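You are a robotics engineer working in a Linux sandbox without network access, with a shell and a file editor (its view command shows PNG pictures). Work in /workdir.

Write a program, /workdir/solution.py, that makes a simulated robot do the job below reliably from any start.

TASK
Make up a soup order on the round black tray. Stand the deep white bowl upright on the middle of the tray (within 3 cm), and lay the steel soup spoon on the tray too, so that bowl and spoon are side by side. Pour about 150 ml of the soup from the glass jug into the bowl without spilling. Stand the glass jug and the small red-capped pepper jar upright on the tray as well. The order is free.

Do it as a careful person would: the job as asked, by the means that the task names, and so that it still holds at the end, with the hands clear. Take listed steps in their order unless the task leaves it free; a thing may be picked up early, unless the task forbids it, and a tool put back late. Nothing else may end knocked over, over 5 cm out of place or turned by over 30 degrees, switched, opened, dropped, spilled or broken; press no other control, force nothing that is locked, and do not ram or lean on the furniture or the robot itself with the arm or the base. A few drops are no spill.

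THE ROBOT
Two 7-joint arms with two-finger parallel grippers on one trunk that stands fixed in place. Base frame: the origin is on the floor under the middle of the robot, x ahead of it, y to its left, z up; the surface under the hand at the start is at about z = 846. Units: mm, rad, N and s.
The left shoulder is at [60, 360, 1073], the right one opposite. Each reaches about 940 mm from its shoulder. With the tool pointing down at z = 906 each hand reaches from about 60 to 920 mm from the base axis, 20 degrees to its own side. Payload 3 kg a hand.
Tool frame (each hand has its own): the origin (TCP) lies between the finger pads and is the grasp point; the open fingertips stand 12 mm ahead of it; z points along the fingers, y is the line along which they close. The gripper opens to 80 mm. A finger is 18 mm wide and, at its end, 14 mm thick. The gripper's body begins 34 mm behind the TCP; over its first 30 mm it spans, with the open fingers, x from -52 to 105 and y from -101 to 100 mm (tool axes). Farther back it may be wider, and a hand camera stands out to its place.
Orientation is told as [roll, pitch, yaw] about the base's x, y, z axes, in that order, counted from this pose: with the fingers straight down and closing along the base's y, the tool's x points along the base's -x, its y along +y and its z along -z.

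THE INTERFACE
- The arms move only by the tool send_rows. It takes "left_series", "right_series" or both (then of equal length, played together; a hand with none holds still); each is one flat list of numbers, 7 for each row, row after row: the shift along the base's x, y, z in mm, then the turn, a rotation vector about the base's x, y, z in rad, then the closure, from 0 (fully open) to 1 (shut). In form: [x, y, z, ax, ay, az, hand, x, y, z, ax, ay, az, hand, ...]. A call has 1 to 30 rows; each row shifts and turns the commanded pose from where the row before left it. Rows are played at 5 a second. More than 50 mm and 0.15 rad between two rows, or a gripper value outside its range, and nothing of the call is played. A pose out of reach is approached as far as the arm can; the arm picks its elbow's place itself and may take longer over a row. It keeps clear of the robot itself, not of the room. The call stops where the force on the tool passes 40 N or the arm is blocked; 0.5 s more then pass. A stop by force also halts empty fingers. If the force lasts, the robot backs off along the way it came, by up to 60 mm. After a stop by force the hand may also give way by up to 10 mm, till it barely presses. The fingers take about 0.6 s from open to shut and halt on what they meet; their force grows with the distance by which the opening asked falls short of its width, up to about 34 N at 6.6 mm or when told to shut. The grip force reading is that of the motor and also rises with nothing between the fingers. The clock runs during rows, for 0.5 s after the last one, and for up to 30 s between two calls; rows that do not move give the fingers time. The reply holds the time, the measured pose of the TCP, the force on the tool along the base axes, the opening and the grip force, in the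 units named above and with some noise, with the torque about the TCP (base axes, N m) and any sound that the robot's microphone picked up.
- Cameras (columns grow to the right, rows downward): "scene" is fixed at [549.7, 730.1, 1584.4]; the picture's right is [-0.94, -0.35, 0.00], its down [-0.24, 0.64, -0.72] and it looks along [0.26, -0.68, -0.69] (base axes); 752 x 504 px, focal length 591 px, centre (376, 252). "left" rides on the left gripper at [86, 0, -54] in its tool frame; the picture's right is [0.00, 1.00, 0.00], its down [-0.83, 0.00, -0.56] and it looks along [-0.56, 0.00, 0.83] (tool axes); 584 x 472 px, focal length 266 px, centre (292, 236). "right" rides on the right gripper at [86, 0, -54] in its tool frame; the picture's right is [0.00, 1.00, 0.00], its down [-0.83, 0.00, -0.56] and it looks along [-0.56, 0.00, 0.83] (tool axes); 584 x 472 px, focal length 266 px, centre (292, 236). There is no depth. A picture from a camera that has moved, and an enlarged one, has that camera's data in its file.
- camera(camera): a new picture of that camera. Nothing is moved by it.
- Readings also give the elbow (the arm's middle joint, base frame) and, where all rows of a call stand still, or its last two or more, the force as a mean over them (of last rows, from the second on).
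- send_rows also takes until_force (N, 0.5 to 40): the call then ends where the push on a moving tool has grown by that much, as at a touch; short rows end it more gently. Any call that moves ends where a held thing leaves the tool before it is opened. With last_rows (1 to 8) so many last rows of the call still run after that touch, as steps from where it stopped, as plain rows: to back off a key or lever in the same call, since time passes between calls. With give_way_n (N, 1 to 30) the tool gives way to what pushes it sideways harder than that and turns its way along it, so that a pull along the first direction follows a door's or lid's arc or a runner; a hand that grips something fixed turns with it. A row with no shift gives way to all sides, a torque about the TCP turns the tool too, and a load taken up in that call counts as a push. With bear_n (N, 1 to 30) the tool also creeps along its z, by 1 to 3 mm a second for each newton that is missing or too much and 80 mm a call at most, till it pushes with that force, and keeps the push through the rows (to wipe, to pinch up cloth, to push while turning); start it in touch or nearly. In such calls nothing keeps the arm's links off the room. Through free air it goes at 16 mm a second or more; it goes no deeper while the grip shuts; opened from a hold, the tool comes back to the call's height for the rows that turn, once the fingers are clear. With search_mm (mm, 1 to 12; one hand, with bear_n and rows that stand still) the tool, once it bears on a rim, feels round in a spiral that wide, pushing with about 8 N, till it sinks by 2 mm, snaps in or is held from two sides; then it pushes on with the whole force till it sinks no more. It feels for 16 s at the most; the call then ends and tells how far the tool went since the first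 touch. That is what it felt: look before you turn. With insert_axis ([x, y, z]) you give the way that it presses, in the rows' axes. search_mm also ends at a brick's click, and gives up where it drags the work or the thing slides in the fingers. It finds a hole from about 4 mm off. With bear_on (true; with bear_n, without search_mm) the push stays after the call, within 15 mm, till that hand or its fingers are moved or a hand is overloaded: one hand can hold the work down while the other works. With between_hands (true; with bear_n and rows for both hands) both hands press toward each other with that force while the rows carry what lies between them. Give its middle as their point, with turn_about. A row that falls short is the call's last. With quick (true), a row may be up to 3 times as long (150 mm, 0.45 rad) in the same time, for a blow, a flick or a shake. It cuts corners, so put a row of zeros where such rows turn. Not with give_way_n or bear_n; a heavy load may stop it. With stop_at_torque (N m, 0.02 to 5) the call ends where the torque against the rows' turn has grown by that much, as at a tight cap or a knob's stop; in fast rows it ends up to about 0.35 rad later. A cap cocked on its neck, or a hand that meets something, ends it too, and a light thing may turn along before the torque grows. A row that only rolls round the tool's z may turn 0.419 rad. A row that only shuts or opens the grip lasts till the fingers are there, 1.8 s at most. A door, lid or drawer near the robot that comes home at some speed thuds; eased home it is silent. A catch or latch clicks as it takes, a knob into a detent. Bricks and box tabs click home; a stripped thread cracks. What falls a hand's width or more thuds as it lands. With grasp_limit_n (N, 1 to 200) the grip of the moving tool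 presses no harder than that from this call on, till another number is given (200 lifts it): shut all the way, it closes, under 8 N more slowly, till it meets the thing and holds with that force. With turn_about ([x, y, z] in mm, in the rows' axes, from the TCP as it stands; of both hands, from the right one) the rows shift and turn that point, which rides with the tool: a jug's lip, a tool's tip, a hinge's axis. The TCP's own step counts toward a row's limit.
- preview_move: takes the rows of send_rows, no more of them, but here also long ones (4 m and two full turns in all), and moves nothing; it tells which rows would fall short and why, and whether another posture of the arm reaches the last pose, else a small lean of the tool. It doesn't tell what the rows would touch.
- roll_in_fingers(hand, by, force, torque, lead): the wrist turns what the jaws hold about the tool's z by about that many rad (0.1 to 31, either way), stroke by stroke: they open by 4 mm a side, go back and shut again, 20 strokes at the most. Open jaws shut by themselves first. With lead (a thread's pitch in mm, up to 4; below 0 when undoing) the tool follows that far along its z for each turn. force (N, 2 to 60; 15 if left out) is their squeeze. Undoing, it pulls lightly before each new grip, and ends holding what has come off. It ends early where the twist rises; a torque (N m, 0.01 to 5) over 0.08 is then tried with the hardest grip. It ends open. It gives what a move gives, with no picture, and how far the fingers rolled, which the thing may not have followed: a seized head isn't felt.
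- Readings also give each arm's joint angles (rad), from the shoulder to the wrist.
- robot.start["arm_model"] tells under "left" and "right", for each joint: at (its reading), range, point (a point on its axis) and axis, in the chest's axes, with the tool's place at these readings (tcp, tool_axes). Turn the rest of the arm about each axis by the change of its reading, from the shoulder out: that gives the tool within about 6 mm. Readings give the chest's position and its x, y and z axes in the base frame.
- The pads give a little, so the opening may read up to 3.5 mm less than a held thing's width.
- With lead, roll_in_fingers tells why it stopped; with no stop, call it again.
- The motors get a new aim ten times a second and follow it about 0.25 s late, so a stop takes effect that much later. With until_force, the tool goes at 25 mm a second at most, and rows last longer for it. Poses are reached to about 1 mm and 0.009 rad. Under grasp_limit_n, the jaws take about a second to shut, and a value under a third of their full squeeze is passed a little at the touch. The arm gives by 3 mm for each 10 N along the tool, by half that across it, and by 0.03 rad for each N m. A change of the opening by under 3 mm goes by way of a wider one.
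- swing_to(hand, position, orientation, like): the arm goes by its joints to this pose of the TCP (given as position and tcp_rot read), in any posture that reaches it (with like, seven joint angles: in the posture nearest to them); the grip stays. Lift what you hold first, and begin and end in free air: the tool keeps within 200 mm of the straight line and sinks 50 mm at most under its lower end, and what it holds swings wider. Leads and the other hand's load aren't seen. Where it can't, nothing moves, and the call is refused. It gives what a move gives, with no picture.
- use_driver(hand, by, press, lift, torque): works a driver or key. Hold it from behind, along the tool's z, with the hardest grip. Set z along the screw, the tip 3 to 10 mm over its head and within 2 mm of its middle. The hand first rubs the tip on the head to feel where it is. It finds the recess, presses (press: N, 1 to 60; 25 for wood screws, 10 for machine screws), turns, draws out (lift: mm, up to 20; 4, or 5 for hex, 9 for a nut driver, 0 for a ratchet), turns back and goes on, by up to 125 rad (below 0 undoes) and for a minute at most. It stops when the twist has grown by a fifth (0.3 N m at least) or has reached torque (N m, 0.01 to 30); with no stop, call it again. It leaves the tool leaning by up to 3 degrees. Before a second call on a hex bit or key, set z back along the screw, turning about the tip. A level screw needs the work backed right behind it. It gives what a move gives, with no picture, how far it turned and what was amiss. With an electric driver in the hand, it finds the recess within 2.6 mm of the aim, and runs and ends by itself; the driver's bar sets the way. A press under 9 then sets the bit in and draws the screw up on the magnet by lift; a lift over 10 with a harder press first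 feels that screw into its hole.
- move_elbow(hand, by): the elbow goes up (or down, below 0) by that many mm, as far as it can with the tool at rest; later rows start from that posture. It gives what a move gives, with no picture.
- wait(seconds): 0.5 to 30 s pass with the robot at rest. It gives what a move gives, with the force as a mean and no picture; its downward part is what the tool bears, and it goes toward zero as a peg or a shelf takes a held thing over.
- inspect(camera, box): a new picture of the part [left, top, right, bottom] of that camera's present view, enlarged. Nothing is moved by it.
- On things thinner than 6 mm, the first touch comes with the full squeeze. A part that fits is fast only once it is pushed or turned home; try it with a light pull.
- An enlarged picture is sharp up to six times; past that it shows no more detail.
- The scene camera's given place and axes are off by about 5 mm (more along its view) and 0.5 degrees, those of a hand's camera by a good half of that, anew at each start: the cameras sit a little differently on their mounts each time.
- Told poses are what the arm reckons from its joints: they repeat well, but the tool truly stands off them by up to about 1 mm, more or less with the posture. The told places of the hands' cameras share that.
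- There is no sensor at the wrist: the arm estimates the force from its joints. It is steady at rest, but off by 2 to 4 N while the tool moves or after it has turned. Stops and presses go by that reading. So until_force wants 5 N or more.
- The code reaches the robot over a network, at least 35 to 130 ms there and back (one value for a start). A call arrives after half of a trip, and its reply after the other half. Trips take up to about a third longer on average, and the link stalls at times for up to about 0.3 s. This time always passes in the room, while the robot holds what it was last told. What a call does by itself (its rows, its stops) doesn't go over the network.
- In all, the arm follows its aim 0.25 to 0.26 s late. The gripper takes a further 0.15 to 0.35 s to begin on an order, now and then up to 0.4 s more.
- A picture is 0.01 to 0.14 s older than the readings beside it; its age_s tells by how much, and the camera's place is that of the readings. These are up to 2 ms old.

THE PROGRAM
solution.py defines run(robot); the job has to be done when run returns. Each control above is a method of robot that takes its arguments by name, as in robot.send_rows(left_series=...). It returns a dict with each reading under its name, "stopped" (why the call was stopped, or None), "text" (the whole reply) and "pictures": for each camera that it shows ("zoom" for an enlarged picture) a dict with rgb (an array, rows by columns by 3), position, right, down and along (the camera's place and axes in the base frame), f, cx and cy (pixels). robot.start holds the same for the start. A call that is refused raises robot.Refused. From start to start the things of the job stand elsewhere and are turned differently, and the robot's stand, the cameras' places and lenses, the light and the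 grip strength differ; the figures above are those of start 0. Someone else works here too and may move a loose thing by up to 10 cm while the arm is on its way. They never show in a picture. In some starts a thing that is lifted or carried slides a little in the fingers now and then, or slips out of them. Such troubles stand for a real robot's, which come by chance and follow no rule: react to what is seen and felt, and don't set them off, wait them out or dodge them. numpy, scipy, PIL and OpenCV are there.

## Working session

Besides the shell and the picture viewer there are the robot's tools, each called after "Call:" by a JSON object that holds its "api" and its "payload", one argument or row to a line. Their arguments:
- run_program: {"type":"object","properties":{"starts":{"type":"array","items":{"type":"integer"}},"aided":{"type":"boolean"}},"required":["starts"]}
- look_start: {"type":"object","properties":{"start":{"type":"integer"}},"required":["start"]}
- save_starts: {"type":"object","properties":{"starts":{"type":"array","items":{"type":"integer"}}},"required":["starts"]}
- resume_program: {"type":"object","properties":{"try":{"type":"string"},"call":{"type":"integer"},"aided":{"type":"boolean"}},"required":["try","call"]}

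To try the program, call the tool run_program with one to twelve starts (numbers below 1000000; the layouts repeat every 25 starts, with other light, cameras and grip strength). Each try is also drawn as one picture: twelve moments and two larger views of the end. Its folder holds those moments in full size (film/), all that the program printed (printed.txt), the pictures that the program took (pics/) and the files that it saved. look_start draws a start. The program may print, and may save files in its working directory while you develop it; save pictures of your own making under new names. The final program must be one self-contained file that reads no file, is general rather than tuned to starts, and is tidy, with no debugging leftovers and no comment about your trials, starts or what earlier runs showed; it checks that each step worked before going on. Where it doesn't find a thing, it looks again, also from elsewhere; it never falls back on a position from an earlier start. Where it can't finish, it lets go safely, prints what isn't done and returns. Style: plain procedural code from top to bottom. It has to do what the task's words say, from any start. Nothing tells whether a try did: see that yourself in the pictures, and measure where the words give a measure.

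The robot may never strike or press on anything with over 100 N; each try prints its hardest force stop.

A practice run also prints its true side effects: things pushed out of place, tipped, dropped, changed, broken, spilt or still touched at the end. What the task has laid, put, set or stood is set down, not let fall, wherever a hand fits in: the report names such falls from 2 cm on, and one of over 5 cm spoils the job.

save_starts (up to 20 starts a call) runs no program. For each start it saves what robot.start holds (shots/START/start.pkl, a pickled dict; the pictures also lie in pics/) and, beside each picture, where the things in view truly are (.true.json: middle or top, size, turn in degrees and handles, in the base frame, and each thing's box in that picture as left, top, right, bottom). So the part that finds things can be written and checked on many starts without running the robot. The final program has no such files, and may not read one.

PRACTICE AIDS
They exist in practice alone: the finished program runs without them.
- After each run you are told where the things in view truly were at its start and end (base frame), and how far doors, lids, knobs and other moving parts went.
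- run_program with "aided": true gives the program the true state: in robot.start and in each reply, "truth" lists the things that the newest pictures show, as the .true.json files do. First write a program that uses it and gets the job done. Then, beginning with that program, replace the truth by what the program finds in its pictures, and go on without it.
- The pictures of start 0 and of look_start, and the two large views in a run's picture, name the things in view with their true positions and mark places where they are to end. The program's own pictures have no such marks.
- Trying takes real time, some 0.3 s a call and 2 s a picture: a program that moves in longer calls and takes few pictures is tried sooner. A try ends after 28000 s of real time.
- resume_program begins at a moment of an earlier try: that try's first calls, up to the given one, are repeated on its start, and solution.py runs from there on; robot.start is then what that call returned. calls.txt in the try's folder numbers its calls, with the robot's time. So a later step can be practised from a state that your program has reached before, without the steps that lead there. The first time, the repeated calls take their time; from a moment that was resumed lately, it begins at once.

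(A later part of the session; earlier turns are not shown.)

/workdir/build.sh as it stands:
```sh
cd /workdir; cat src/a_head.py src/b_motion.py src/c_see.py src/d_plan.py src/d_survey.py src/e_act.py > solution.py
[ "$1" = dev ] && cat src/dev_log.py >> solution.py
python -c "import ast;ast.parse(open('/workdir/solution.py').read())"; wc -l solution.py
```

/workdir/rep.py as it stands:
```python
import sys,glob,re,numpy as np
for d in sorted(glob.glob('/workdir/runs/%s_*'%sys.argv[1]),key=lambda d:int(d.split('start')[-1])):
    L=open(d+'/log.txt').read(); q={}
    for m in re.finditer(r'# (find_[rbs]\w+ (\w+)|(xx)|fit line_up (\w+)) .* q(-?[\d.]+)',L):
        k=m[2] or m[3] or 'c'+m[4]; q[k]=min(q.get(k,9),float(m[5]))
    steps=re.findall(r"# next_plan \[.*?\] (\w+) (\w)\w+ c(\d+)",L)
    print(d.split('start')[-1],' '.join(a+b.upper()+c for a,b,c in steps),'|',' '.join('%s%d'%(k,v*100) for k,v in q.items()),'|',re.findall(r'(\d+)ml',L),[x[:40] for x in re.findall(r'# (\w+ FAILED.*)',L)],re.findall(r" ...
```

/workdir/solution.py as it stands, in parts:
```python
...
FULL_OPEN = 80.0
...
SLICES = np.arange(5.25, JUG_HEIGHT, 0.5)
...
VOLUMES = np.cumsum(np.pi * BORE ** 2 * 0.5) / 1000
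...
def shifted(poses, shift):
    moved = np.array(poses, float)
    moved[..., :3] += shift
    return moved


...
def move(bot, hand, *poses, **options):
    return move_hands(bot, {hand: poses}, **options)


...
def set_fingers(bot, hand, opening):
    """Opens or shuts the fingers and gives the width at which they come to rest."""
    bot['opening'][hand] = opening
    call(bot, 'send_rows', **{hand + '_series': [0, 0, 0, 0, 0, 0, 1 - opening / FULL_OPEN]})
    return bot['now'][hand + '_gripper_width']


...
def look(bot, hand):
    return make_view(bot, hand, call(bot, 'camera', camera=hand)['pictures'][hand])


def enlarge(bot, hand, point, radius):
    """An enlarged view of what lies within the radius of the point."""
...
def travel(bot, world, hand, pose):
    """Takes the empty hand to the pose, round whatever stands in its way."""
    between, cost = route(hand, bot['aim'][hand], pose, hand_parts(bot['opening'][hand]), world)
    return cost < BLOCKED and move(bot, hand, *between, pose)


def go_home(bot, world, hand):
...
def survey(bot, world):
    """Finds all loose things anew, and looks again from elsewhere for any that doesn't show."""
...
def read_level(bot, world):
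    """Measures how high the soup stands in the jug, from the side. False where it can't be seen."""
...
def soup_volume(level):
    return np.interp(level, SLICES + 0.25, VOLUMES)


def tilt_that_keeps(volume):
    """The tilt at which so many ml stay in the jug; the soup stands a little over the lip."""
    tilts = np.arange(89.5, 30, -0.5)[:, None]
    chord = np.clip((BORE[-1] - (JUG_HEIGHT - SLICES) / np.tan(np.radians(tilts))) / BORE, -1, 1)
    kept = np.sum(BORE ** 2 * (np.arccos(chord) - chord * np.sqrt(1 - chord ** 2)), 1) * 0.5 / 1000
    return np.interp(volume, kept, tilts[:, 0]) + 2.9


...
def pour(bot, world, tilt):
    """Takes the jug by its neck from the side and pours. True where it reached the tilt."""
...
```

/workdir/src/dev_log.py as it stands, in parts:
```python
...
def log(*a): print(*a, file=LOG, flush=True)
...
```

Call:
{"api": "run_program", "payload": {
  "starts": [112,113,114,115,116,117,118,119,120,122,123,124]
}}

```text
start 112: the program ran to its end; ended at 332 s after 151 calls; force stops 0; side effects: none; picture: runs/024_start112/film.png
truly, at the start (base frame, mm): deep bowl middle [855.0, 4.0, 883.0], turned -90.0 degrees; round serving tray middle [670.0, -255.0, 859.0], turned -90.0 degrees; soup spoon middle [665.0, 60.0, 858.0], turned 36.0 degrees; small glass jug middle [601.0, 334.0, 924.0], turned -90.0 degrees; spice jar middle [573.0, 220.0, 917.0], turned -171.0 degrees; sandwich press switch middle [699.0, 290.0, 878.0], turned to -7.0 degrees (shut -7.0, open 7.0); oblong plate middle [972.0, -249.0, 1053.0], turned -89.0 degrees; oblong plate middle [973.0, -247.0, 1042.0], turned -89.0 degrees; oblong plate middle [973.0, -250.0, 1032.0], turned -89.0 degrees; sandwich press plate middle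 [813.0, 400.0, 943.0], turned to -0.0 degrees (shut 0.0, open 100.0); oblong plate middle [973.0, -247.0, 1021.0], turned -91.0 degrees; oblong plate middle [970.0, -248.0, 1010.0], turned -91.0 degrees; oblong plate middle [974.0, -247.0, 1000.0], turned -91.0 degrees; oblong plate middle [973.0, -248.0, 989.0], turned -91.0 degrees; oblong plate middle [973.0, -248.0, 979.0], turned -91.0 degrees; side plate middle [971.0, 301.0, 1388.0], turned -90.0 degrees
truly, at the end (base frame, mm): deep bowl middle [676.0, -260.0, 891.0], turned -83.0 degrees; round serving tray middle [670.0, -255.0, 859.0], turned -90.0 degrees; soup spoon middle [671.0, -377.0, 866.0], turned 0.0 degrees; small glass jug middle [570.0, -181.0, 932.0], turned 49.0 degrees; spice jar middle [698.0, -129.0, 925.0], turned -172.0 degrees
truly, parts that move: sandwich press switch turns from -7 (shut) to 7 (open) degrees: -7 at the start, -7 to -7 on the way, -7 at the end; sandwich press plate turns from 0 (shut) to 100 (open) degrees: -0 at the start, -0 to -0 on the way, -0 at the end; toaster browning dial turns from 0 (shut) to 250 (open) degrees: 100 at the start, 100 to 100 on the way, 100 at the end; fridge counter cutlery drawer slides from 0 (shut) to 344 (open) mm: 0 at the start, 0 to 0 on the way, 0 at the end; fridge counter power button slides from 0 (shut) to 4 (open) mm: -0 at the start, -0 to -0 on the way, -0 at the end
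Poured: 155 ml.
The order is made up.

start 113: the program ran to its end; ended at 322 s after 148 calls; force stops 0; side effects: none; picture: runs/024_start113/film.png
truly, at the start (base frame, mm): deep bowl middle [855.0, 104.0, 883.0], turned -90.0 degrees; round serving tray middle [670.0, -155.0, 859.0], turned -90.0 degrees; soup spoon middle [623.0, 127.0, 858.0], turned -150.0 degrees; small glass jug middle [598.0, 320.0, 924.0], turned 67.0 degrees; spice jar middle [939.0, 272.0, 917.0], turned 113.0 degrees; oblong plate middle [971.0, -150.0, 1053.0], turned -89.0 degrees; oblong plate middle [973.0, -147.0, 1042.0], turned -89.0 degrees; oblong plate middle [973.0, -150.0, 1032.0], turned -89.0 degrees; oblong plate middle [973.0, -147.0, 1021.0], turned -91.0 degrees; oblong plate middle [970.0, -149.0, 1010.0], turned -91.0 degrees; oblong plate middle [974.0, -147.0, 1000.0], turned -91.0 degrees; oblong plate middle [973.0, -148.0, 989.0], turned -91.0 degrees; oblong plate middle [973.0, -148.0, 979.0], turned -91.0 degrees; oblong plate middle [973.0, -149.0, 968.0], turned -90.0 degrees; oblong plate middle [973.0, -148.0, 958.0], turned -90.0 degrees; oblong plate middle [973.0, -147.0, 947.0], turned -90.0 degrees
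truly, at the end (base frame, mm): deep bowl middle [682.0, -160.0, 891.0], turned -97.0 degrees; round serving tray middle [670.0, -155.0, 859.0], turned -90.0 degrees; soup spoon middle [671.0, -278.0, 866.0], turned 0.0 degrees; small glass jug middle [570.0, -77.0, 932.0], turned 60.0 degrees; spice jar middle [700.0, -32.0, 925.0], turned 38.0 degrees; dishwasher power button middle [519.0, -746.0, 818.0], slid to -0.0 (shut 0.0, open 4.0); dishwasher start button middle [519.0, -786.0, 818.0], slid to -0.0 (shut 0.0, open 4.0); sandwich press plate middle [813.0, 500.0, 943.0], turned to -0.0 degrees (shut 0.0, open 100.0)
truly, parts that move: sandwich press plate turns from 0 (shut) to 100 (open) degrees: -0 at the start, -0 to -0 on the way, -0 at the end; sandwich press switch turns from -7 (shut) to 7 (open) degrees: -7 at the start, -7 to -7 on the way, -7 at the end; fridge counter cutlery drawer slides from 0 (shut) to 344 (open) mm: 0 at the start, 0 to 0 on the way, 0 at the end; fridge counter power button slides from 0 (shut) to 4 (open) mm: -0 at the start, -0 to -0 on the way, -0 at the end; dishwasher power button slides from 0 (shut) to 4 (open) mm: -0 at the start, -0 to -0 on the way, -0 at the end; dishwasher start button slides from 0 (shut) to 4 (open) mm: -0 at the start, -0 to -0 on the way, -0 at the end; fridge counter defrost button slides from 0 (shut) to 4 (open) mm: -0 at the start, -0 to -0 on the way, -0 at the end
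Poured: 152 ml.
The order is made up.

start 114: the program ran to its end; ended at 326 s after 149 calls; force stops 0; side effects: none; picture: runs/024_start114/film.png
truly, at the start (base frame, mm): deep bowl middle [855.0, 54.0, 883.0], turned -90.0 degrees; round serving tray middle [670.0, -205.0, 859.0], turned -90.0 degrees; soup spoon middle [629.0, 104.0, 858.0], turned -42.0 degrees; small glass jug middle [593.0, 439.0, 924.0], turned -156.0 degrees; spice jar middle [912.0, 235.0, 917.0], turned -68.0 degrees; sandwich press switch middle [699.0, 340.0, 878.0], turned to -7.0 degrees (shut -7.0, open 7.0)
truly, at the end (base frame, mm): deep bowl middle [678.0, -210.0, 891.0], turned -83.0 degrees; round serving tray middle [670.0, -205.0, 859.0], turned -90.0 degrees; soup spoon middle [672.0, -327.0, 866.0], turned 1.0 degrees; small glass jug middle [570.0, -129.0, 932.0], turned 50.0 degrees; spice jar middle [699.0, -80.0, 925.0], turned -68.0 degrees
truly, parts that move: sandwich press switch turns from -7 (shut) to 7 (open) degrees: -7 at the start, -7 to -7 on the way, -7 at the end; sandwich press plate turns from 0 (shut) to 100 (open) degrees: -0 at the start, -0 to -0 on the way, -0 at the end; toaster browning dial turns from 0 (shut) to 250 (open) degrees: 100 at the start, 100 to 100 on the way, 100 at the end; toaster cancel button slides from 0 (shut) to 2 (open) mm: -0 at the start, -0 to -0 on the way, -0 at the end; fridge counter right door turns from 0 (shut) to 105 (open) degrees: 0 at the start, 0 to 0 on the way, 0 at the end; fridge counter cutlery drawer slides from 0 (shut) to 344 (open) mm: 0 at the start, 0 to 0 on the way, 0 at the end; fridge counter power button slides from 0 (shut) to 4 (open) mm: -0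 at the start, -0 to -0 on the way, -0 at the end
Poured: 150 ml.
The order is made up.

start 115: the program ran to its end; ended at 358 s after 162 calls; force stops 0; side effects: none; picture: runs/024_start115/film.png
truly, at the start (base frame, mm): deep bowl middle [962.0, 109.0, 883.0], turned -88.0 degrees; round serving tray middle [670.0, -205.0, 859.0], turned -90.0 degrees; soup spoon middle [736.0, 89.0, 858.0], turned -137.0 degrees; small glass jug middle [598.0, 273.0, 924.0], turned 104.0 degrees; spice jar middle [746.0, 217.0, 917.0], turned 99.0 degrees; sandwich press switch middle [699.0, 340.0, 878.0], turned to -7.0 degrees (shut -7.0, open 7.0); oblong plate middle [971.0, -200.0, 1053.0], turned -89.0 degrees; oblong plate middle [973.0, -197.0, 1042.0], turned -89.0 degrees; oblong plate middle [973.0, -200.0, 1032.0], turned -89.0 degrees; oblong plate middle [973.0, -197.0, 1021.0], turned -91.0 degrees; oblong plate middle [970.0, -199.0, 1010.0], turned -91.0 degrees; oblong plate middle [974.0, -197.0, 1000.0], turned -91.0 degrees; oblong plate middle [973.0, -198.0, 989.0], turned -91.0 degrees
truly, at the end (base frame, mm): deep bowl middle [678.0, -213.0, 891.0], turned -83.0 degrees; round serving tray middle [670.0, -205.0, 859.0], turned -90.0 degrees; soup spoon middle [669.0, -329.0, 866.0], turned 0.0 degrees; small glass jug middle [569.0, -128.0, 932.0], turned 54.0 degrees; spice jar middle [697.0, -81.0, 925.0], turned 99.0 degrees; sandwich press switch middle [699.0, 340.0, 878.0], turned to -7.0 degrees (shut -7.0, open 7.0)
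truly, parts that move: sandwich press switch turns from -7 (shut) to 7 (open) degrees: -7 at the start, -7 to -7 on the way, -7 at the end; sandwich press plate turns from 0 (shut) to 100 (open) degrees: -0 at the start, -0 to -0 on the way, -0 at the end; dishwasher power button slides from 0 (shut) to 4 (open) mm: -0 at the start, -0 to -0 on the way, -0 at the end; fridge counter cutlery drawer slides from 0 (shut) to 344 (open) mm: 0 at the start, 0 to 0 on the way, 0 at the end; fridge counter power button slides from 0 (shut) to 4 (open) mm: -0 at the start, -0 to -0 on the way, -0 at the end; fridge counter defrost button slides from 0 (shut) to 4 (open) mm: -0 at the start, -0 to -0 on the way, -0 at the end
The spoon is not where it was.
Poured: 141 ml.
The order is made up.

start 116: the program ran to its end; ended at 333 s after 150 calls; force stops 0; side effects: none; picture: runs/024_start116/film.png
truly, at the start (base frame, mm): deep bowl middle [855.0, 4.0, 883.0], turned -90.0 degrees; round serving tray middle [670.0, -255.0, 859.0], turned -90.0 degrees; soup spoon middle [594.0, 99.0, 858.0], turned -91.0 degrees; small glass jug middle [598.0, 273.0, 924.0], turned -13.0 degrees; spice jar middle [809.0, 180.0, 917.0], turned -126.0 degrees; sandwich press plate middle [813.0, 400.0, 943.0], turned to -0.0 degrees (shut 0.0, open 100.0)
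truly, at the end (base frame, mm): deep bowl middle [684.0, -260.0, 891.0], turned -90.0 degrees; round serving tray middle [670.0, -255.0, 859.0], turned -90.0 degrees; soup spoon middle [674.0, -379.0, 866.0], turned 0.0 degrees; small glass jug middle [573.0, -182.0, 932.0], turned 49.0 degrees; spice jar middle [700.0, -133.0, 925.0], turned -156.0 degrees
truly, parts that move: sandwich press plate turns from 0 (shut) to 100 (open) degrees: -0 at the start, -0 to -0 on the way, -0 at the end; sandwich press switch turns from -7 (shut) to 7 (open) degrees: -7 at the start, -7 to -7 on the way, -7 at the end; fridge counter cutlery drawer slides from 0 (shut) to 344 (open) mm: 0 at the start, 0 to 0 on the way, 0 at the end; fridge counter right door turns from 0 (shut) to 105 (open) degrees: 0 at the start, 0 to 0 on the way, 0 at the end; fridge counter power button slides from 0 (shut) to 4 (open) mm: -0 at the start, -0 to -0 on the way, -0 at the end; fridge counter defrost button slides from 0 (shut) to 4 (open) mm: -0 at the start, -0 to -0 on the way, -0 at the end; toaster browning dial turns from 0 (shut) to 250 (open) degrees: 100 at the start, 100 to 100 on the way, 100 at the end
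Poured: 153 ml.
The order is made up.

start 117: the program ran to its end; ended at 377 s after 181 calls; force stops 0; side effects: none; picture: runs/024_start117/film.png
truly, at the start (base frame, mm): deep bowl middle [905.0, 4.0, 883.0], turned -90.0 degrees; round serving tray middle [720.0, -255.0, 859.0], turned -90.0 degrees; soup spoon middle [690.0, 119.0, 858.0], turned -151.0 degrees; small glass jug middle [651.0, 270.0, 924.0], turned 71.0 degrees; spice jar middle [919.0, 148.0, 917.0], turned 69.0 degrees; sandwich press plate middle [863.0, 400.0, 943.0], turned to -0.0 degrees (shut 0.0, open 100.0); sandwich press middle [886.0, 400.0, 884.0], turned -90.0 degrees; oblong plate middle [1021.0, -250.0, 1053.0], turned -89.0 degrees; oblong plate middle [1023.0, -247.0, 1042.0], turned -89.0 degrees; oblong plate middle [1023.0, -250.0, 1032.0], turned -89.0 degrees; oblong plate middle [1023.0, -247.0, 1021.0], turned -91.0 degrees
truly, at the end (base frame, mm): deep bowl middle [735.0, -261.0, 891.0], turned -112.0 degrees; round serving tray middle [720.0, -255.0, 859.0], turned -90.0 degrees; soup spoon middle [732.0, -379.0, 866.0], turned 0.0 degrees; small glass jug middle [619.0, -180.0, 932.0], turned 47.0 degrees; spice jar middle [753.0, -135.0, 925.0], turned 51.0 degrees
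truly, parts that move: sandwich press plate turns from 0 (shut) to 100 (open) degrees: -0 at the start, -0 to -0 on the way, -0 at the end; sandwich press switch turns from -7 (shut) to 7 (open) degrees: -7 at the start, -7 to -7 on the way, -7 at the end; fridge counter cutlery drawer slides from 0 (shut) to 344 (open) mm: 0 at the start, 0 to 0 on the way, 0 at the end; fridge counter right door turns from 0 (shut) to 105 (open) degrees: 0 at the start, 0 to 0 on the way, 0 at the end; fridge counter defrost button slides from 0 (shut) to 4 (open) mm: -0 at the start, -0 to -0 on the way, -0 at the end; fridge counter power button slides from 0 (shut) to 4 (open) mm: -0 at the start, -0 to -0 on the way, -0 at the end
The jug did not arrive.
Poured: 149 ml.
The order is made up.

start 118: the program ran to its end; ended at 331 s after 151 calls; force stops 0; side effects: none; picture: runs/024_start118/film.png
truly, at the start (base frame, mm): deep bowl middle [855.0, 204.0, 883.0], turned -90.0 degrees; round serving tray middle [670.0, -55.0, 859.0], turned -90.0 degrees; soup spoon middle [598.0, 264.0, 858.0], turned -45.0 degrees; small glass jug middle [613.0, 427.0, 924.0], turned -98.0 degrees; spice jar middle [942.0, 366.0, 917.0], turned 88.0 degrees; sandwich press switch middle [699.0, 490.0, 878.0], turned to -7.0 degrees (shut -7.0, open 7.0); sandwich press plate middle [813.0, 600.0, 943.0], turned to -0.0 degrees (shut 0.0, open 100.0)
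truly, at the end (base frame, mm): deep bowl middle [683.0, -62.0, 891.0], turned -97.0 degrees; round serving tray middle [670.0, -55.0, 859.0], turned -90.0 degrees; soup spoon middle [670.0, -178.0, 866.0], turned -180.0 degrees; small glass jug middle [568.0, 22.0, 932.0], turned 68.0 degrees; spice jar middle [699.0, 68.0, 925.0], turned 14.0 degrees; dishwasher power button middle [519.0, -646.0, 818.0], slid to -0.0 (shut 0.0, open 4.0); dishwasher start button middle [519.0, -686.0, 818.0], slid to -0.0 (shut 0.0, open 4.0); dishwasher drain button middle [519.0, -726.0, 818.0], slid to -0.0 (shut 0.0, open 4.0)
truly, parts that move: sandwich press switch turns from -7 (shut) to 7 (open) degrees: -7 at the start, -7 to -7 on the way, -7 at the end; sandwich press plate turns from 0 (shut) to 100 (open) degrees: -0 at the start, -0 to -0 on the way, -0 at the end; fridge counter cutlery drawer slides from 0 (shut) to 344 (open) mm: 0 at the start, 0 to 0 on the way, 0 at the end; fridge counter right door turns from 0 (shut) to 105 (open) degrees: 0 at the start, 0 to 0 on the way, 0 at the end; fridge counter defrost button slides from 0 (shut) to 4 (open) mm: -0 at the start, -0 to -0 on the way, -0 at the end; fridge counter power button slides from 0 (shut) to 4 (open) mm: -0 at the start, -0 to -0 on the way, -0 at the end; dishwasher power button slides from 0 (shut) to 4 (open) mm: -0 at the start, -0 to -0 on the way, -0 at the end; dishwasher start button slides from 0 (shut) to 4 (open) mm: -0 at the start, -0 to -0 on the way, -0 at the end
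Poured: 149 ml.
The order is made up.

start 119: the program ran to its end; ended at 398 s after 176 calls; force stops 0; side effects: none; picture: runs/024_start119/film.png
truly, at the start (base frame, mm): deep bowl middle [909.0, 93.0, 883.0], turned -86.0 degrees; round serving tray middle [720.0, -205.0, 859.0], turned -90.0 degrees; soup spoon middle [669.0, 107.0, 858.0], turned -15.0 degrees; small glass jug middle [683.0, 322.0, 924.0], turned 99.0 degrees; spice jar middle [915.0, 243.0, 917.0], turned -97.0 degrees; sandwich press switch middle [749.0, 340.0, 878.0], turned to -7.0 degrees (shut -7.0, open 7.0); oblong plate middle [1021.0, -200.0, 1053.0], turned -89.0 degrees; sandwich press plate middle [863.0, 450.0, 943.0], turned to -0.0 degrees (shut 0.0, open 100.0); oblong plate middle [1023.0, -197.0, 1042.0], turned -89.0 degrees; oblong plate middle [1023.0, -200.0, 1032.0], turned -89.0 degrees; oblong plate middle [1023.0, -197.0, 1021.0], turned -91.0 degrees; oblong plate middle [1020.0, -199.0, 1010.0], turned -91.0 degrees; side plate middle [1021.0, 351.0, 1388.0], turned -90.0 degrees; side plate middle [1019.0, 349.0, 1397.0], turned -90.0 degrees; oblong plate middle [1024.0, -197.0, 1000.0], turned -91.0 degrees; side plate middle [1020.0, 349.0, 1406.0], turned -90.0 degrees
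truly, at the end (base frame, mm): deep bowl middle [731.0, -208.0, 891.0], turned -112.0 degrees; round serving tray middle [720.0, -205.0, 859.0], turned -90.0 degrees; soup spoon middle [719.0, -328.0, 866.0], turned 0.0 degrees; small glass jug middle [613.0, -128.0, 932.0], turned 71.0 degrees; spice jar middle [745.0, -80.0, 925.0], turned 133.0 degrees
truly, parts that move: sandwich press switch turns from -7 (shut) to 7 (open) degrees: -7 at the start, -7 to -7 on the way, -7 at the end; sandwich press plate turns from 0 (shut) to 100 (open) degrees: -0 at the start, -0 to -0 on the way, -0 at the end; fridge counter cutlery drawer slides from 0 (shut) to 344 (open) mm: 0 at the start, 0 to 0 on the way, 0 at the end; fridge counter right door turns from 0 (shut) to 105 (open) degrees: 0 at the start, 0 to 0 on the way, 0 at the end; fridge counter defrost button slides from 0 (shut) to 4 (open) mm: -0 at the start, -0 to -0 on the way, -0 at the end; fridge counter power button slides from 0 (shut) to 4 (open) mm: -0 at the start, -0 to -0 on the way, -0 at the end
The jug did not arrive over the bowl.
Poured: 145 ml.
The order is made up.

start 120: the program ran to its end; ended at 343 s after 150 calls; force stops 0; side effects: none; picture: runs/024_start120/film.png
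truly, at the start (base frame, mm): deep bowl middle [855.0, 4.0, 883.0], turned -90.0 degrees; round serving tray middle [670.0, -255.0, 859.0], turned -90.0 degrees; soup spoon middle [650.0, 35.0, 858.0], turned -90.0 degrees; small glass jug middle [630.0, 189.0, 924.0], turned -90.0 degrees; spice jar middle [812.0, 191.0, 917.0], turned 61.0 degrees; sandwich press switch middle [699.0, 290.0, 878.0], turned to -7.0 degrees (shut -7.0, open 7.0); sandwich press plate middle [813.0, 400.0, 943.0], turned to -0.0 degrees (shut 0.0, open 100.0); oblong plate middle [972.0, -249.0, 1053.0], turned -89.0 degrees; oblong plate middle [973.0, -247.0, 1042.0], turned -89.0 degrees; oblong plate middle [973.0, -250.0, 1032.0], turned -89.0 degrees; oblong plate middle [973.0, -247.0, 1021.0], turned -91.0 degrees
truly, at the end (base frame, mm): deep bowl middle [681.0, -262.0, 891.0], turned -95.0 degrees; round serving tray middle [670.0, -256.0, 859.0], turned -90.0 degrees; soup spoon middle [671.0, -378.0, 866.0], turned 0.0 degrees; small glass jug middle [568.0, -181.0, 932.0], turned 46.0 degrees; spice jar middle [696.0, -133.0, 925.0], turned 16.0 degrees
truly, parts that move: sandwich press switch turns from -7 (shut) to 7 (open) degrees: -7 at the start, -7 to -7 on the way, -7 at the end; sandwich press plate turns from 0 (shut) to 100 (open) degrees: -0 at the start, -0 to -0 on the way, -0 at the end; fridge counter cutlery drawer slides from 0 (shut) to 344 (open) mm: 0 at the start, 0 to 0 on the way, 0 at the end; fridge counter defrost button slides from 0 (shut) to 4 (open) mm: -0 at the start, -0 to -0 on the way, -0 at the end; fridge counter power button slides from 0 (shut) to 4 (open) mm: -0 at the start, -0 to -0 on the way, -0 at the end; toaster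 browning dial turns from 0 (shut) to 250 (open) degrees: 100 at the start, 100 to 100 on the way, 100 at the end
Poured: 154 ml.
The order is made up.

start 122: the program ran to its end; ended at 325 s after 152 calls; force stops 0; side effects: none; picture: runs/024_start122/film.png
truly, at the start (base frame, mm): deep bowl middle [806.0, -141.0, 883.0], turned -1.0 degrees; round serving tray middle [620.0, -505.0, 859.0], turned -90.0 degrees; soup spoon middle [589.0, -153.0, 858.0], turned 3.0 degrees; small glass jug middle [535.0, 33.0, 924.0], turned 97.0 degrees; spice jar middle [951.0, -147.0, 917.0], turned -88.0 degrees; sandwich press plate middle [763.0, 150.0, 943.0], turned to -0.0 degrees (shut 0.0, open 100.0); sandwich press switch middle [649.0, 40.0, 878.0], turned to -7.0 degrees (shut -7.0, open 7.0); sandwich press middle [786.0, 150.0, 884.0], turned -90.0 degrees
truly, at the end (base frame, mm): deep bowl middle [632.0, -510.0, 891.0], turned -7.0 degrees; round serving tray middle [620.0, -505.0, 859.0], turned -90.0 degrees; soup spoon middle [622.0, -626.0, 866.0], turned 0.0 degrees; small glass jug middle [524.0, -430.0, 932.0], turned 20.0 degrees; spice jar middle [691.0, -395.0, 925.0], turned -178.0 degrees; toaster lever middle [745.0, 550.0, 973.0], slid to -0.0 (shut 0.0, open 76.0); toaster middle [762.0, 550.0, 945.0], turned -90.0 degrees
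truly, parts that move: sandwich press plate turns from 0 (shut) to 100 (open) degrees: -0 at the start, -0 to -0 on the way, -0 at the end; sandwich press switch turns from -7 (shut) to 7 (open) degrees: -7 at the start, -7 to -7 on the way, -7 at the end; toaster lever slides from 0 (shut) to 76 (open) mm: -0 at the start, -0 to -0 on the way, -0 at the end; fridge counter cutlery drawer slides from 0 (shut) to 344 (open) mm: 0 at the start, 0 to 0 on the way, 0 at the end; fridge counter right door turns from 0 (shut) to 105 (open) degrees: 0 at the start, 0 to 0 on the way, 0 at the end; toaster browning dial turns from 0 (shut) to 250 (open) degrees: 100 at the start, 100 to 100 on the way, 100 at the end; fridge counter defrost button slides from 0 (shut) to 4 (open) mm: -0 at the start, -0 to -0 on the way, -0 at the end; fridge counter power button slides from 0 (shut) to 4 (open) mm: -0 at the start, -0 to -0 on the way, -0 at the end
Poured: 145 ml.
The order is made up.

start 123: the program ran to its end; ended at 361 s after 162 calls; force stops 0; side effects: none; picture: runs/024_start123/film.png
truly, at the start (base frame, mm): deep bowl middle [855.0, -46.0, 883.0], turned -90.0 degrees; round serving tray middle [670.0, -305.0, 859.0], turned -90.0 degrees; soup spoon middle [608.0, 26.0, 858.0], turned -58.0 degrees; small glass jug middle [611.0, 214.0, 924.0], turned -64.0 degrees; spice jar middle [924.0, 104.0, 917.0], turned 62.0 degrees; sandwich press switch middle [699.0, 240.0, 878.0], turned to -7.0 degrees (shut -7.0, open 7.0)
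truly, at the end (base frame, mm): deep bowl middle [679.0, -314.0, 891.0], turned -97.0 degrees; round serving tray middle [670.0, -305.0, 859.0], turned -90.0 degrees; soup spoon middle [673.0, -432.0, 866.0], turned 0.0 degrees; small glass jug middle [571.0, -234.0, 932.0], turned 43.0 degrees; spice jar middle [702.0, -186.0, 925.0], turned 47.0 degrees; toaster browning dial middle [672.0, 720.0, 888.0], turned to 100.0 degrees (shut 0.0, open 250.0)
truly, parts that move: sandwich press switch turns from -7 (shut) to 7 (open) degrees: -7 at the start, -7 to -7 on the way, -7 at the end; sandwich press plate turns from 0 (shut) to 100 (open) degrees: -0 at the start, -0 to -0 on the way, -0 at the end; toaster browning dial turns from 0 (shut) to 250 (open) degrees: 100 at the start, 100 to 100 on the way, 100 at the end; fridge counter cutlery drawer slides from 0 (shut) to 344 (open) mm: 0 at the start, 0 to 0 on the way, 0 at the end; fridge counter right door turns from 0 (shut) to 105 (open) degrees: 0 at the start, 0 to 0 on the way, 0 at the end; fridge counter power button slides from 0 (shut) to 4 (open) mm: -0 at the start, -0 to -0 on the way, -0 at the end
The bowl is not where it was.
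Poured: 161 ml.
The order is made up.

start 124: the program ran to its end; ended at 369 s after 170 calls; force stops 0; side effects: none; picture: runs/024_start124/film.png
truly, at the start (base frame, mm): deep bowl middle [855.0, 4.0, 883.0], turned -90.0 degrees; round serving tray middle [670.0, -255.0, 859.0], turned -90.0 degrees; soup spoon middle [628.0, 52.0, 858.0], turned -178.0 degrees; small glass jug middle [582.0, 303.0, 924.0], turned -94.0 degrees; spice jar middle [579.0, 192.0, 917.0], turned 118.0 degrees; sandwich press switch middle [699.0, 290.0, 878.0], turned to -7.0 degrees (shut -7.0, open 7.0); oblong plate middle [971.0, -250.0, 1053.0], turned -89.0 degrees; oblong plate middle [973.0, -247.0, 1042.0], turned -89.0 degrees; oblong plate middle [973.0, -250.0, 1032.0], turned -89.0 degrees; oblong plate middle [973.0, -247.0, 1021.0], turned -91.0 degrees; oblong plate middle [970.0, -249.0, 1010.0], turned -91.0 degrees; oblong plate middle [974.0, -247.0, 1000.0], turned -91.0 degrees; oblong plate middle [973.0, -248.0, 989.0], turned -91.0 degrees; oblong plate middle [973.0, -248.0, 979.0], turned -91.0 degrees; oblong plate middle [973.0, -249.0, 968.0], turned -90.0 degrees; fridge counter cutlery drawer middle [689.0, -208.0, 728.0], slid to 0.0 (shut 0.0, open 344.0)
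truly, at the end (base frame, mm): deep bowl middle [682.0, -262.0, 891.0], turned -83.0 degrees; round serving tray middle [670.0, -255.0, 859.0], turned -90.0 degrees; soup spoon middle [670.0, -377.0, 866.0], turned 180.0 degrees; small glass jug middle [569.0, -180.0, 932.0], turned 50.0 degrees; spice jar middle [699.0, -130.0, 925.0], turned 127.0 degrees
truly, parts that move: sandwich press switch turns from -7 (shut) to 7 (open) degrees: -7 at the start, -7 to -7 on the way, -7 at the end; fridge counter cutlery drawer slides from 0 (shut) to 344 (open) mm: 0 at the start, 0 to 0 on the way, 0 at the end; sandwich press plate turns from 0 (shut) to 100 (open) degrees: -0 at the start, -0 to -0 on the way, -0 at the end; toaster browning dial turns from 0 (shut) to 250 (open) degrees: 100 at the start, 100 to 100 on the way, 100 at the end; fridge counter defrost button slides from 0 (shut) to 4 (open) mm: -0 at the start, -0 to -0 on the way, -0 at the end; fridge counter power button slides from 0 (shut) to 4 (open) mm: -0 at the start, -0 to -0 on the way, -0 at the end; fridge counter right door turns from 0 (shut) to 105 (open) degrees: 0 at the start, 0 to 0 on the way, 0 at the end; wall power strip switch turns from -12 (shut) to 12 (open) degrees: 12 at the start, 12 to 12 on the way, 12 at the end
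The jar did not arrive.
Poured: 145 ml.
The order is made up.
```

```bash
cd /workdir && python rep.py 024; python wid.py 024 jug jar pour | cut -c1-130; ls runs/024_start112/pics | tail -22; cat runs/024_start112/pics/$(ls runs/024_start112/pics | grep json | tail -1)
```

```text
112 spoonR16 bowlL6 jarR20 jugL31 | tray85 press40 bowl87 jar87 jug79 spoon41 cspoon71 cbowl87 cjar61 cjug70 | ['254', '99'] [] []
113 spoonR21 bowlL6 jugL14 jarL18 | tray74 press38 bowl88 jar62 jug59 spoon35 cspoon73 cbowl80 cjug60 cjar45 | ['250', '98'] [] []
114 spoonR16 bowlL6 jugL29 jarL25 | tray74 press42 bowl85 jar88 jug68 spoon45 cspoon61 cbowl88 cjug57 cjar82 | ['259', '109'] [] []
115 spoonR26 spoonR21 bowlL33 jugL17 jarL9 | tray80 press42 bowl82 jar83 jug66 spoon37 cspoon9 cbowl85 cjug73 cjar85 | ['262', '121'] [] []
116 spoonR19 bowlL7 jugL17 jarL12 | tray72 press42 bowl87 jar82 jug69 spoon51 cspoon53 cbowl87 cjug65 cjar68 | ['255', '102'] [] []
117 spoonR29 bowlL9 jugL21 jugL22 jarL14 | tray83 press45 bowl87 jar84 jug63 spoon41 cspoon50 cbowl93 cjug56 cjar50 | ['257', '108'] [] []
118 spoonL27 bowlL6 jugL21 jarL16 | tray82 press42 bowl86 jar84 jug57 spoon42 cspoon68 cbowl84 cjug61 cjar40 | ['259', '110'] [] []
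119 spoonR15 bowlL7 jugL20 jarL44 | tray83 press41 bowl87 jar83 jug57 spoon37 cspoon71 cbowl91 cjug59 cjar70 | ['262', '261', '117'] [] []
120 spoonR19 bowlL6 jugL19 jarL13 | tray86 press46 bowl85 jar79 jug61 spoon45 cspoon53 cbowl87 cjug66 cjar75 | ['259', '106'] [] []
122 spoonR15 bowlR7 jugR21 jarR29 | tray81 press42 bowl86 jar87 jug70 spoon37 cspoon69 cbowl89 cjug63 cjar86 | ['257', '112'] [] []
123 spoonR18 bowlR6 bowlR6 jugR28 jarL22 | tray69 press39 bowl85 jar63 jug55 spoon42 cspoon57 cbowl23 cjug73 cjar47 | ['253', '92'] [] []
124 spoonR18 bowlL6 jugL51 jarR16 jarR7 | tray83 press43 bowl87 jar86 jug74 spoon33 cspoon76 cbowl89 cjug65 cjar87 | ['256', '111'] [] []
jug
  024_112 [983, 0, 0] 65.6 65.6 65.6 65.6 65.6 dz0.0 
  024_113 [983, 0, 0] 65.7 65.7 65.7 65.7 dz0.3 
  024_114 [983, 0, 0] 65.9 65.9 65.9 65.9 65.9 dz0.2 
  024_115 [983, 0, 0] 65.7 65.7 65.7 65.7 65.7 dz0.3 
  024_116 [983, 0, 0] 65.8 65.8 65.8 65.8 65.8 dz-0.3 
  024_117 [983, 0, -15] 61.0 0.0 dz26.1 L
  024_117 [983, 0, -15] 61.3 61.3 61.3 61.2 61.2 dz0.3 
  024_118 [983, 0, 0] 65.8 65.8 65.8 65.8 65.8 dz0.0 
  024_119 [983, 0, 0] 61.1 61.1 61.1 61.1 61.1 dz0.1 
  024_120 [983, 0, 0] 65.6 65.6 65.6 65.6 65.6 dz0.2 
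  024_122 [983, 0, 0] 65.5 65.5 65.5 65.5 65.5 dz0.4 
  024_123 [983, 0, -15] 61.2 61.2 61.2 61.2 61.2 dz1.1 
  024_124 [983, 0, 15] 65.8 65.8 65.8 65.8 65.8 dz0.1 
jar
  024_112 [974, 0, -20] 50.0 50.0 50.0 50.0 dz-0.1 
  024_113 [974, 0, -35] 49.9 49.9 49.9 49.9 dz0.0 
  024_114 [974, 0, 35] 49.9 49.9 49.9 49.9 dz-0.1 
  024_115 [974, 0, -20] 50.2 50.2 50.2 50.2 dz0.1 
  024_116 [974, 0, 20] 49.7 49.7 49.7 49.7 dz-0.2 
  024_117 [974, 0, -35] 50.1 50.1 49.8 49.8 dz0.3 
  024_118 [974, 0, -35] 50.4 50.4 50.4 50.4 dz-0.1 
  024_119 [974, 0, -50] 50.2 50.2 50.2 49.9 49.9 dz0.3 
  024_120 [974, 0, 20] 50.3 50.3 50.3 50.3 dz0.3 
  024_122 [974, 0, 62] 49.9 49.9 49.9 49.9 49.9 dz0.2 
  024_123 [974, 0, -35] 49.9 49.9 49.9 49.9 dz0.0 
  024_124 [974, 0, 0] 49.8 49.8 0.0 dz24.9 L
  024_124 [974, 0, 0] 50.4 50.4 50.4 50.4 dz0.0 
pour
  024_112 [969, 0, 0] 62.8 62.8 62.8 62.8 62.8 62.8 62.8 62.8 62.8 62.8 62.8 dz0.0 
  024_113 [969, 0, 0] 62.3 62.3 62.3 62.3 62.3 62.3 62.1 62.1 62.1 62.1 62.1 dz0.4 
  024_114 [969, 0, 0] 63.2 63.2 63.2 63.2 63.2 63.2 63.2 62.8 62.0 62.0 62.0 dz2.7 
  024_115 [969, 0, 0] 63.1 63.1 63.1 63.1 63.1 63.1 63.1 62.7 62.7 62.7 62.7 dz0.3 
  024_116 [969, 0, 0] 62.3 62.3 62.3 62.3 62.3 62.3 62.3 62.3 62.3 62.3 62.3 dz0.1 
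  024_117 [969, 0, 0] 62.8 62.8 62.8 62.8 62.8 62.8 62.8 62.8 62.7 62.7 62.7 dz0.0 
  024_118 [969, 0, 0] 62.9 62.9 62.9 62.9 62.9 62.9 62.9 62.6 62.6 62.6 62.6 dz0.2 
  024_119 [969, 0, 0] 62.6 62.6 0.0 dz80.8 L
  024_119 [969, 0, 0] 60.0 60.0 60.0 60.0 60.0 59.8 59.8 59.8 58.6 58.6 58.6 dz2.3 
  024_120 [969, 0, 0] 63.1 63.1 63.1 62.1 62.1 62.1 62.1 62.1 62.1 62.1 62.1 dz2.9 
  024_122 [969, 0, 0] 62.4 62.4 62.4 62.4 62.4 62.4 62.4 62.4 62.4 62.4 62.4 dz0.5 
  024_123 [969, 0, 0] 62.2 62.2 62.2 62.2 62.2 62.2 62.2 62.2 62.2 62.2 62.2 dz0.1 
  024_124 [969, 0, 0] 62.4 62.4 62.4 62.2 62.2 62.2 62.2 62.2 62.2 62.2 62.2 dz-0.2 
138_zoom.json
138_zoom.png
142_left.json
142_left.png
143_zoom.json
143_zoom.png
149_right.json
149_right.png
151_right.json
151_right.png
173_left.json
173_left.png
174_right.json
174_right.png
176_left.json
176_left.png
177_right.json
177_right.png
181_left.json
181_left.png
182_zoom.json
182_zoom.png
{"position": [523.2, 40.3, 995.2], "right": [0.9853, 0.1709, 0.0004], "down": [0.0602, -0.3501, 0.9347], "along": [0.1599, -0.921, -0.3553], "f": 891.2, "cx": 307.1, "cy": 251.1, "age_s": 0.049}
```

```bash
cd /workdir && python - <<'EOF'
from PIL import Image
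import glob
d='runs/024_start112/pics/'
fs=[d+n+'.png' for n in ('173_left','174_right','176_left','177_right','181_left','182_zoom')]
S=Image.new('RGB',(584*3,472*2))
for i,f in enumerate(fs):
    im=Image.open(f).convert('RGB'); im.thumbnail((584,472)); S.paste(im,(584*(i%3),472*(i//3)))
S.save('v/end112.png')
EOF
```

```text
(no output)
```

View /workdir/v/end112.png

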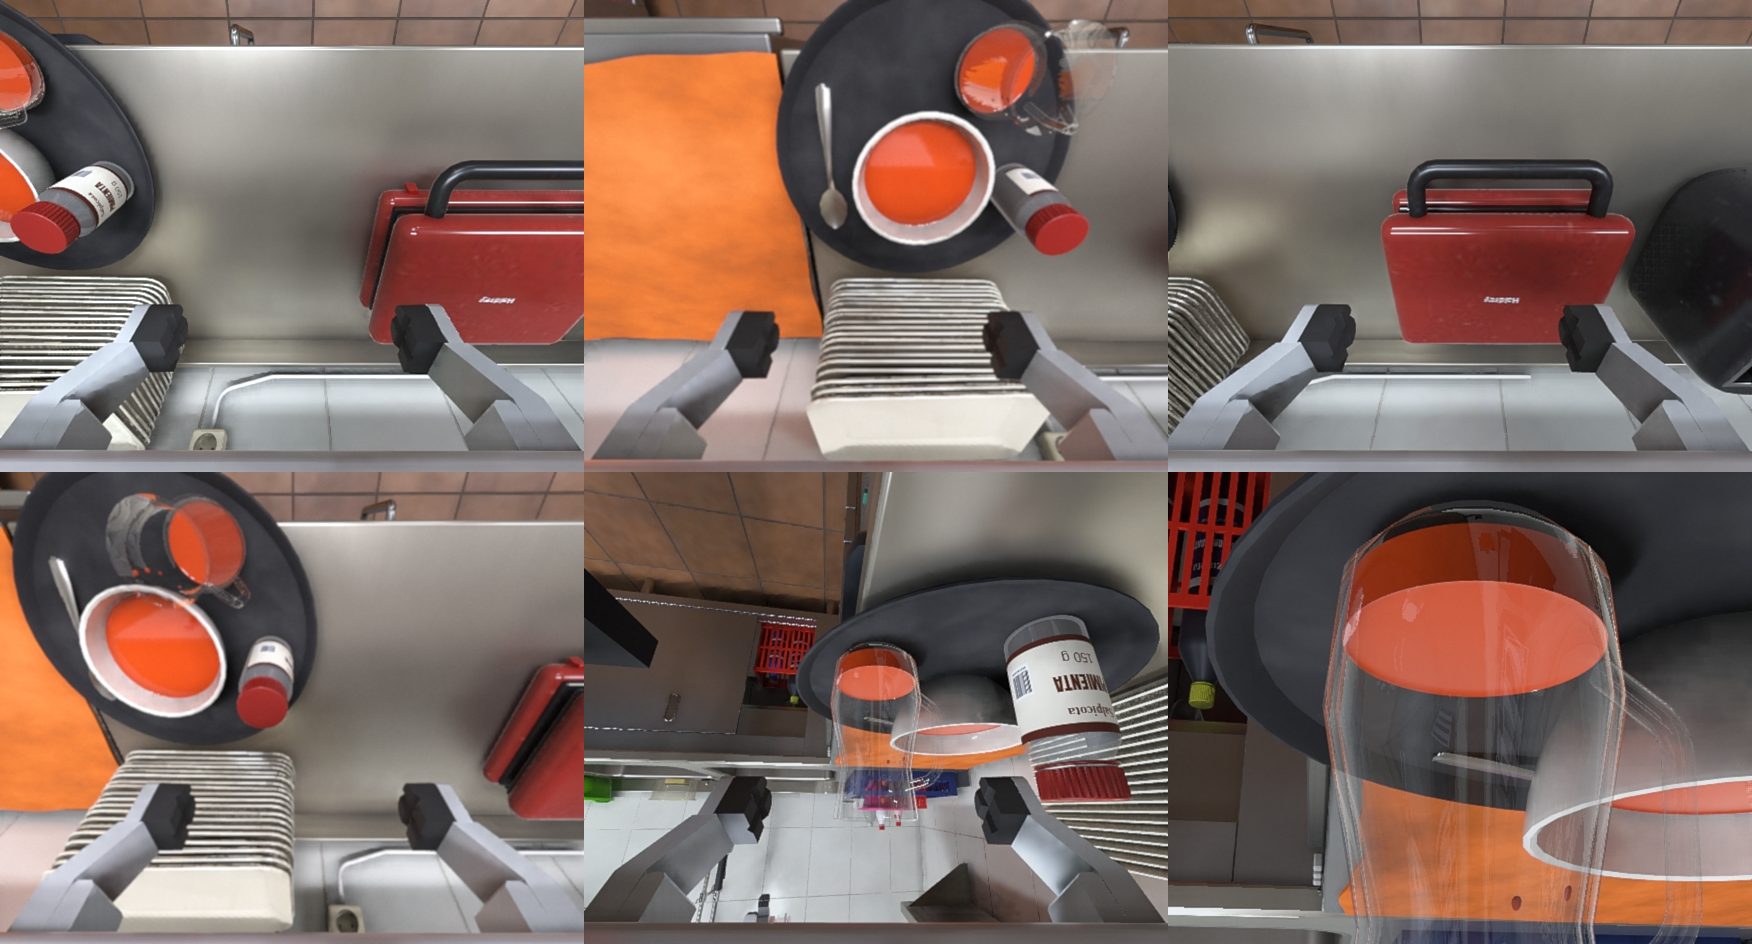

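```bash
cd /workdir && cat > bowlvol.py <<'EOF'
import sys,glob,json,numpy as np,cv2
from scipy.optimize import least_squares
from PIL import Image
def load(f):
    j=json.load(open(f[:-4]+'.json')); j['rgb']=np.float32(Image.open(f).convert('RGB')); return j
def rays(j,px):
    return np.c_[(px[:,0]+.5-j['cx'])/j['f'],(px[:,1]+.5-j['cy'])/j['f'],np.ones(len(px))]@np.array([j['right'],j['down'],j['along']])
def proj(j,p):
    q=(p-j['position'])@np.array([j['right'],j['down'],j['along']]).T; return j['f']*q[...,:2]/q[...,2:]+[j['cx']-.5,j['cy']-.5]
for d in sorted(glob.glob('runs/%s_*'%sys.argv[1])):
    fs=sorted(glob.glob(d+'/pics/*_right.png'))[-2:]; V=[load(f) for f in fs]
    c0=np.array([V[0]['position'][0]+86+40+8,V[0]['position'][1]+60-6,880.])
    S=[];R=[]
    for j in V:
        L=np.log(j['rgb']+10); red=L[...,0]-L[...,2]
        c=proj(j,c0); a=np.radians(np.arange(0,360,4.)); t=np.arange(0,110,.25)
        P=np.float32(c+t[None,:,None]*np.stack([np.cos(a),np.sin(a)],-1)[:,None])
        s=cv2.remap(red,P[...,0],P[...,1],cv2.INTER_LINEAR)
        b=cv2.remap(j['rgb'][...,2],P[...,0],P[...,1],cv2.INTER_LINEAR)
        i=np.argmax(s<0.42*np.median(s[:,:100]),1)
        g=np.gradient(cv2.GaussianBlur(b,(0,0),3,sigmaY=.01),axis=1)
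        i=np.array([k-10+np.argmax(g[n,k-10:k+10]) if k>20 else 0 for n,k in enumerate(i)])
        o=np.array([k+np.argmin(g[n,k:k+130]) for n,k in enumerate(i)])
        S.append(rays(j,P[np.arange(len(a)),i])); R.append(rays(j,P[np.arange(len(a)),o]))
    def res(p,Q):
        out=[]
        for j,r in zip(V,Q):
            e=np.array(j['position']); q=e+r*((p[2]-e[2])/r[:,2:]); out.append(np.hypot(*(q[:,:2]-p[:2]).T)-p[3])
        return np.concatenate(out)
    s=least_squares(res,[*c0,64],args=(S,),loss='cauchy',f_scale=.7).x
    r=least_squares(res,[*c0[:2],924,82],args=(R,),loss='cauchy',f_scale=.7).x
    print(d[-8:],'soup',s.round(1),'rim',r.round(1),'level over foot %.1f'%(66-(r[2]-s[2])),open(d+'/printed.txt').read().split('Poured')[1][:9].strip())
EOF
python bowlvol.py 024; python - <<'EOF'
import json,glob
f=glob.glob('/workdir/shots/0/*/*scene*.true.json')+glob.glob('/workdir/shots/1/*/*scene*.true.json')+glob.glob('/workdir/shots/1/*scene*.true.json')
t=json.load(open(f[0]))
t=t if isinstance(t,list) else list(t.values())[0]
for x in t:
    if any(k in x['name'] for k in('bowl','jug')): print(x)
EOF
```

```text
start112 soup [ 672.1 -258.3  896.6   69.5] rim [ 672.9 -258.4  924.3   82.7] level over foot 38.3 : 155 ml.
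start113 soup [ 681.9 -159.5  897.2   69.6] rim [ 682.3 -159.5  924.6   82.5] level over foot 38.6 : 152 ml.
start114 soup [ 677.7 -213.2  897.3   69.7] rim [ 678.  -213.2  925.3   82.4] level over foot 38.0 : 150 ml.
start115 soup [ 673.4 -214.9  896.5   69.2] rim [ 674.1 -214.7  924.2   82.1] level over foot 38.3 : 141 ml.
start116 soup [ 686.6 -264.4  898.2   69.5] rim [ 686.8 -264.3  925.2   82. ] level over foot 38.9 : 153 ml.
start117 soup [ 735.1 -259.1  897.3   69.6] rim [ 735.4 -259.   925.    82.1] level over foot 38.2 : 149 ml.
start118 soup [682.7 -61.4 892.8  69.1] rim [683.5 -61.4 920.5  82.8] level over foot 38.3 : 149 ml.
start119 soup [ 728.9 -206.5  896.4   69.1] rim [ 729.5 -206.5  924.6   82.5] level over foot 37.8 : 145 ml.
start120 soup [ 681.5 -258.3  896.7   69.6] rim [ 682.1 -258.6  924.8   82.4] level over foot 37.8 : 154 ml.
start122 soup [ 634.2 -509.6  893.3   69.8] rim [ 634.4 -509.7  921.7   82.4] level over foot 37.6 : 145 ml.
start123 soup [ 680.4 -312.8  895.4   69.9] rim [ 680.8 -312.5  922.5   82.4] level over foot 38.9 : 161 ml.
start124 soup [ 686.4 -265.1  893.7   69.1] rim [ 687.3 -265.1  921.    82.5] level over foot 38.7 : 145 ml.Traceback (most recent call last):
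  File "<stdin>", line 5, in <module>
TypeError: 'float' object is not iterable
```

```bash
cd /workdir && cat src/dev_resume.py; sed -n 138,150p runs/024_start112/calls.txt | cut -c1-150; python - <<'EOF'
import json,glob
f=glob.glob('/workdir/shots/1/**/*scene*.true.json',recursive=True)
t=json.load(open(f[0]))
for k,v in t.items():
    if isinstance(v,list):
        for x in v:
            if isinstance(x,dict) and any(k in x.get('name','') for k in('bowl','jug')): print(x)
    else: print(k,v)
EOF
ls runs | head -20
```

```text
# ---- dev: resume
_run0 = run
def run(robot):
    class R:
        def __getattr__(s, k): return getattr(robot, k)
    r = R(); st = dict(robot.send_rows(left_series=[0]*7, right_series=[0]*7))
    st['pictures'] = {h: robot.camera(camera=h)['pictures'][h] for h in SIDE}
    r.start = st
    _run0(r)
138 301.4 s send_rows
139 303.4 s send_rows
140 306.9 s swing_to
141 310.6 s send_rows
142 310.6 s camera
143 310.7 s camera
144 313.4 s send_rows
145 313.5 s camera
146 313.6 s camera
147 321.9 s send_rows
148 326.5 s send_rows
149 326.5 s camera
150 326.6 s inspect
time_s 0.0
{'name': 'deep bowl', 'centre': [855.0, 4.0, 883.0], 'size': [170.0, 170.0, 66.0], 'yaw': -90.0, 'tilt': 0, 'foot_top_z': [850.0, 916.0], 'box': [438, 214, 505, 279]}
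{'name': 'small glass jug', 'centre': [625.0, 102.0, 924.0], 'size': [106.0, 84.0, 148.0], 'yaw': -100.0, 'tilt': 0, 'foot_top_z': [850.0, 998.0], 'box': [348, 168, 384, 241]}
003_start0
004_start11
005_start11
006_start11
007_start11
008_start11
009_start26
009_start27
009_start31
010_start25
010_start28
010_start29
010_start30
010_start33
010_start34
010_start35
010_start37
010_start38
010_start39
010_start40
```

```bash
cd /workdir && sed -n 105,122p runs/024_start112/calls.txt | tr '\n' ';'; cat > src/dev_vol.py <<'EOF'


# ---- dev: volume check
def make_up_order(bot, world):
    survey(bot, world)
    b = world['bowl']
    set_fingers(bot, 'right', 0.0)
    travel(bot, world, 'right', np.array([b[0], b[1], 1060, 0, 0, 60.]))
    for r in (0, 15, 30, 42):
        p = np.array([b[0] + r * 0.5, b[1] - r * 0.87, 960, 0, 0, 60.])
        move(bot, 'right', p, step=10.0, until_force=8)
        move(bot, 'right', shifted(p, [0, 0, -95]), step=2.4, until_force=6.5)
        print('probe', r, bot['now']['right_position'], 'tip over foot', bot['now']['right_position'][2] - 12 - 858)
        look(bot, 'right')
        move(bot, 'right', p, step=10.0)
    move(bot, 'right', shifted(p, [0, 0, 120]))
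    set_fingers(bot, 'right', FULL_OPEN)
    go_home(bot, world, 'right')
EOF
cat > src/dev_vol2.py <<'EOF'


# ---- dev: volume check
from PIL import Image
import json
def make_up_order(bot, world):
    survey(bot, world)
    read_level(bot, world); full = soup_volume(world['level']); print('full', full, world['level'])
    for n, ml in enumerate((12, 35, 75, 150, 225)):
        pour(bot, world, tilt_that_keeps(full - ml))
        world['level'] = np.interp(full - ml, VOLUMES, SLICES)
        read_level(bot, world); print('asked', ml, 'poured', full - soup_volume(world['level']), world['level'])
        b = world['bowl']
        for k, (dx, dy) in enumerate(((-40, -60), (-40, 120), (40, -140))):
            travel(bot, world, 'right', np.array([b[0] + dx, b[1] + dy, 1130, 0, 0, 0.]))
            enlarge(bot, 'right', b[:3] + [0, 0, 45], 105)
            pic = bot['now']['pictures']['zoom']
            Image.fromarray(np.uint8(pic['rgb'])).save(f'vol_{n}_{k}.png')
            json.dump({q: np.array(pic[q]).tolist() for q in ('position', 'right', 'down', 'along', 'f', 'cx', 'cy')}, open(f'vol_{n}_{k}.json', 'w'))
        go_home(bot, world, 'right')
EOF
sh build.sh dev; cat src/dev_resume.py src/dev_vol2.py >> solution.py
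```

```text
105 228.7 s camera;106 228.8 s inspect;107 231.1 s send_rows;108 231.2 s camera;109 231.2 s inspect;110 233.0 s send_rows;111 233.0 s camera;112 233.1 s inspect;113 237.5 s send_rows;114 242.4 s send_rows;115 242.5 s camera;116 242.5 s inspect;117 247.9 s send_rows;118 251.6 s swing_to;119 251.7 s preview_move;120 253.6 s send_rows;121 253.6 s camera;122 254.8 s send_rows;1252 solution.py
```

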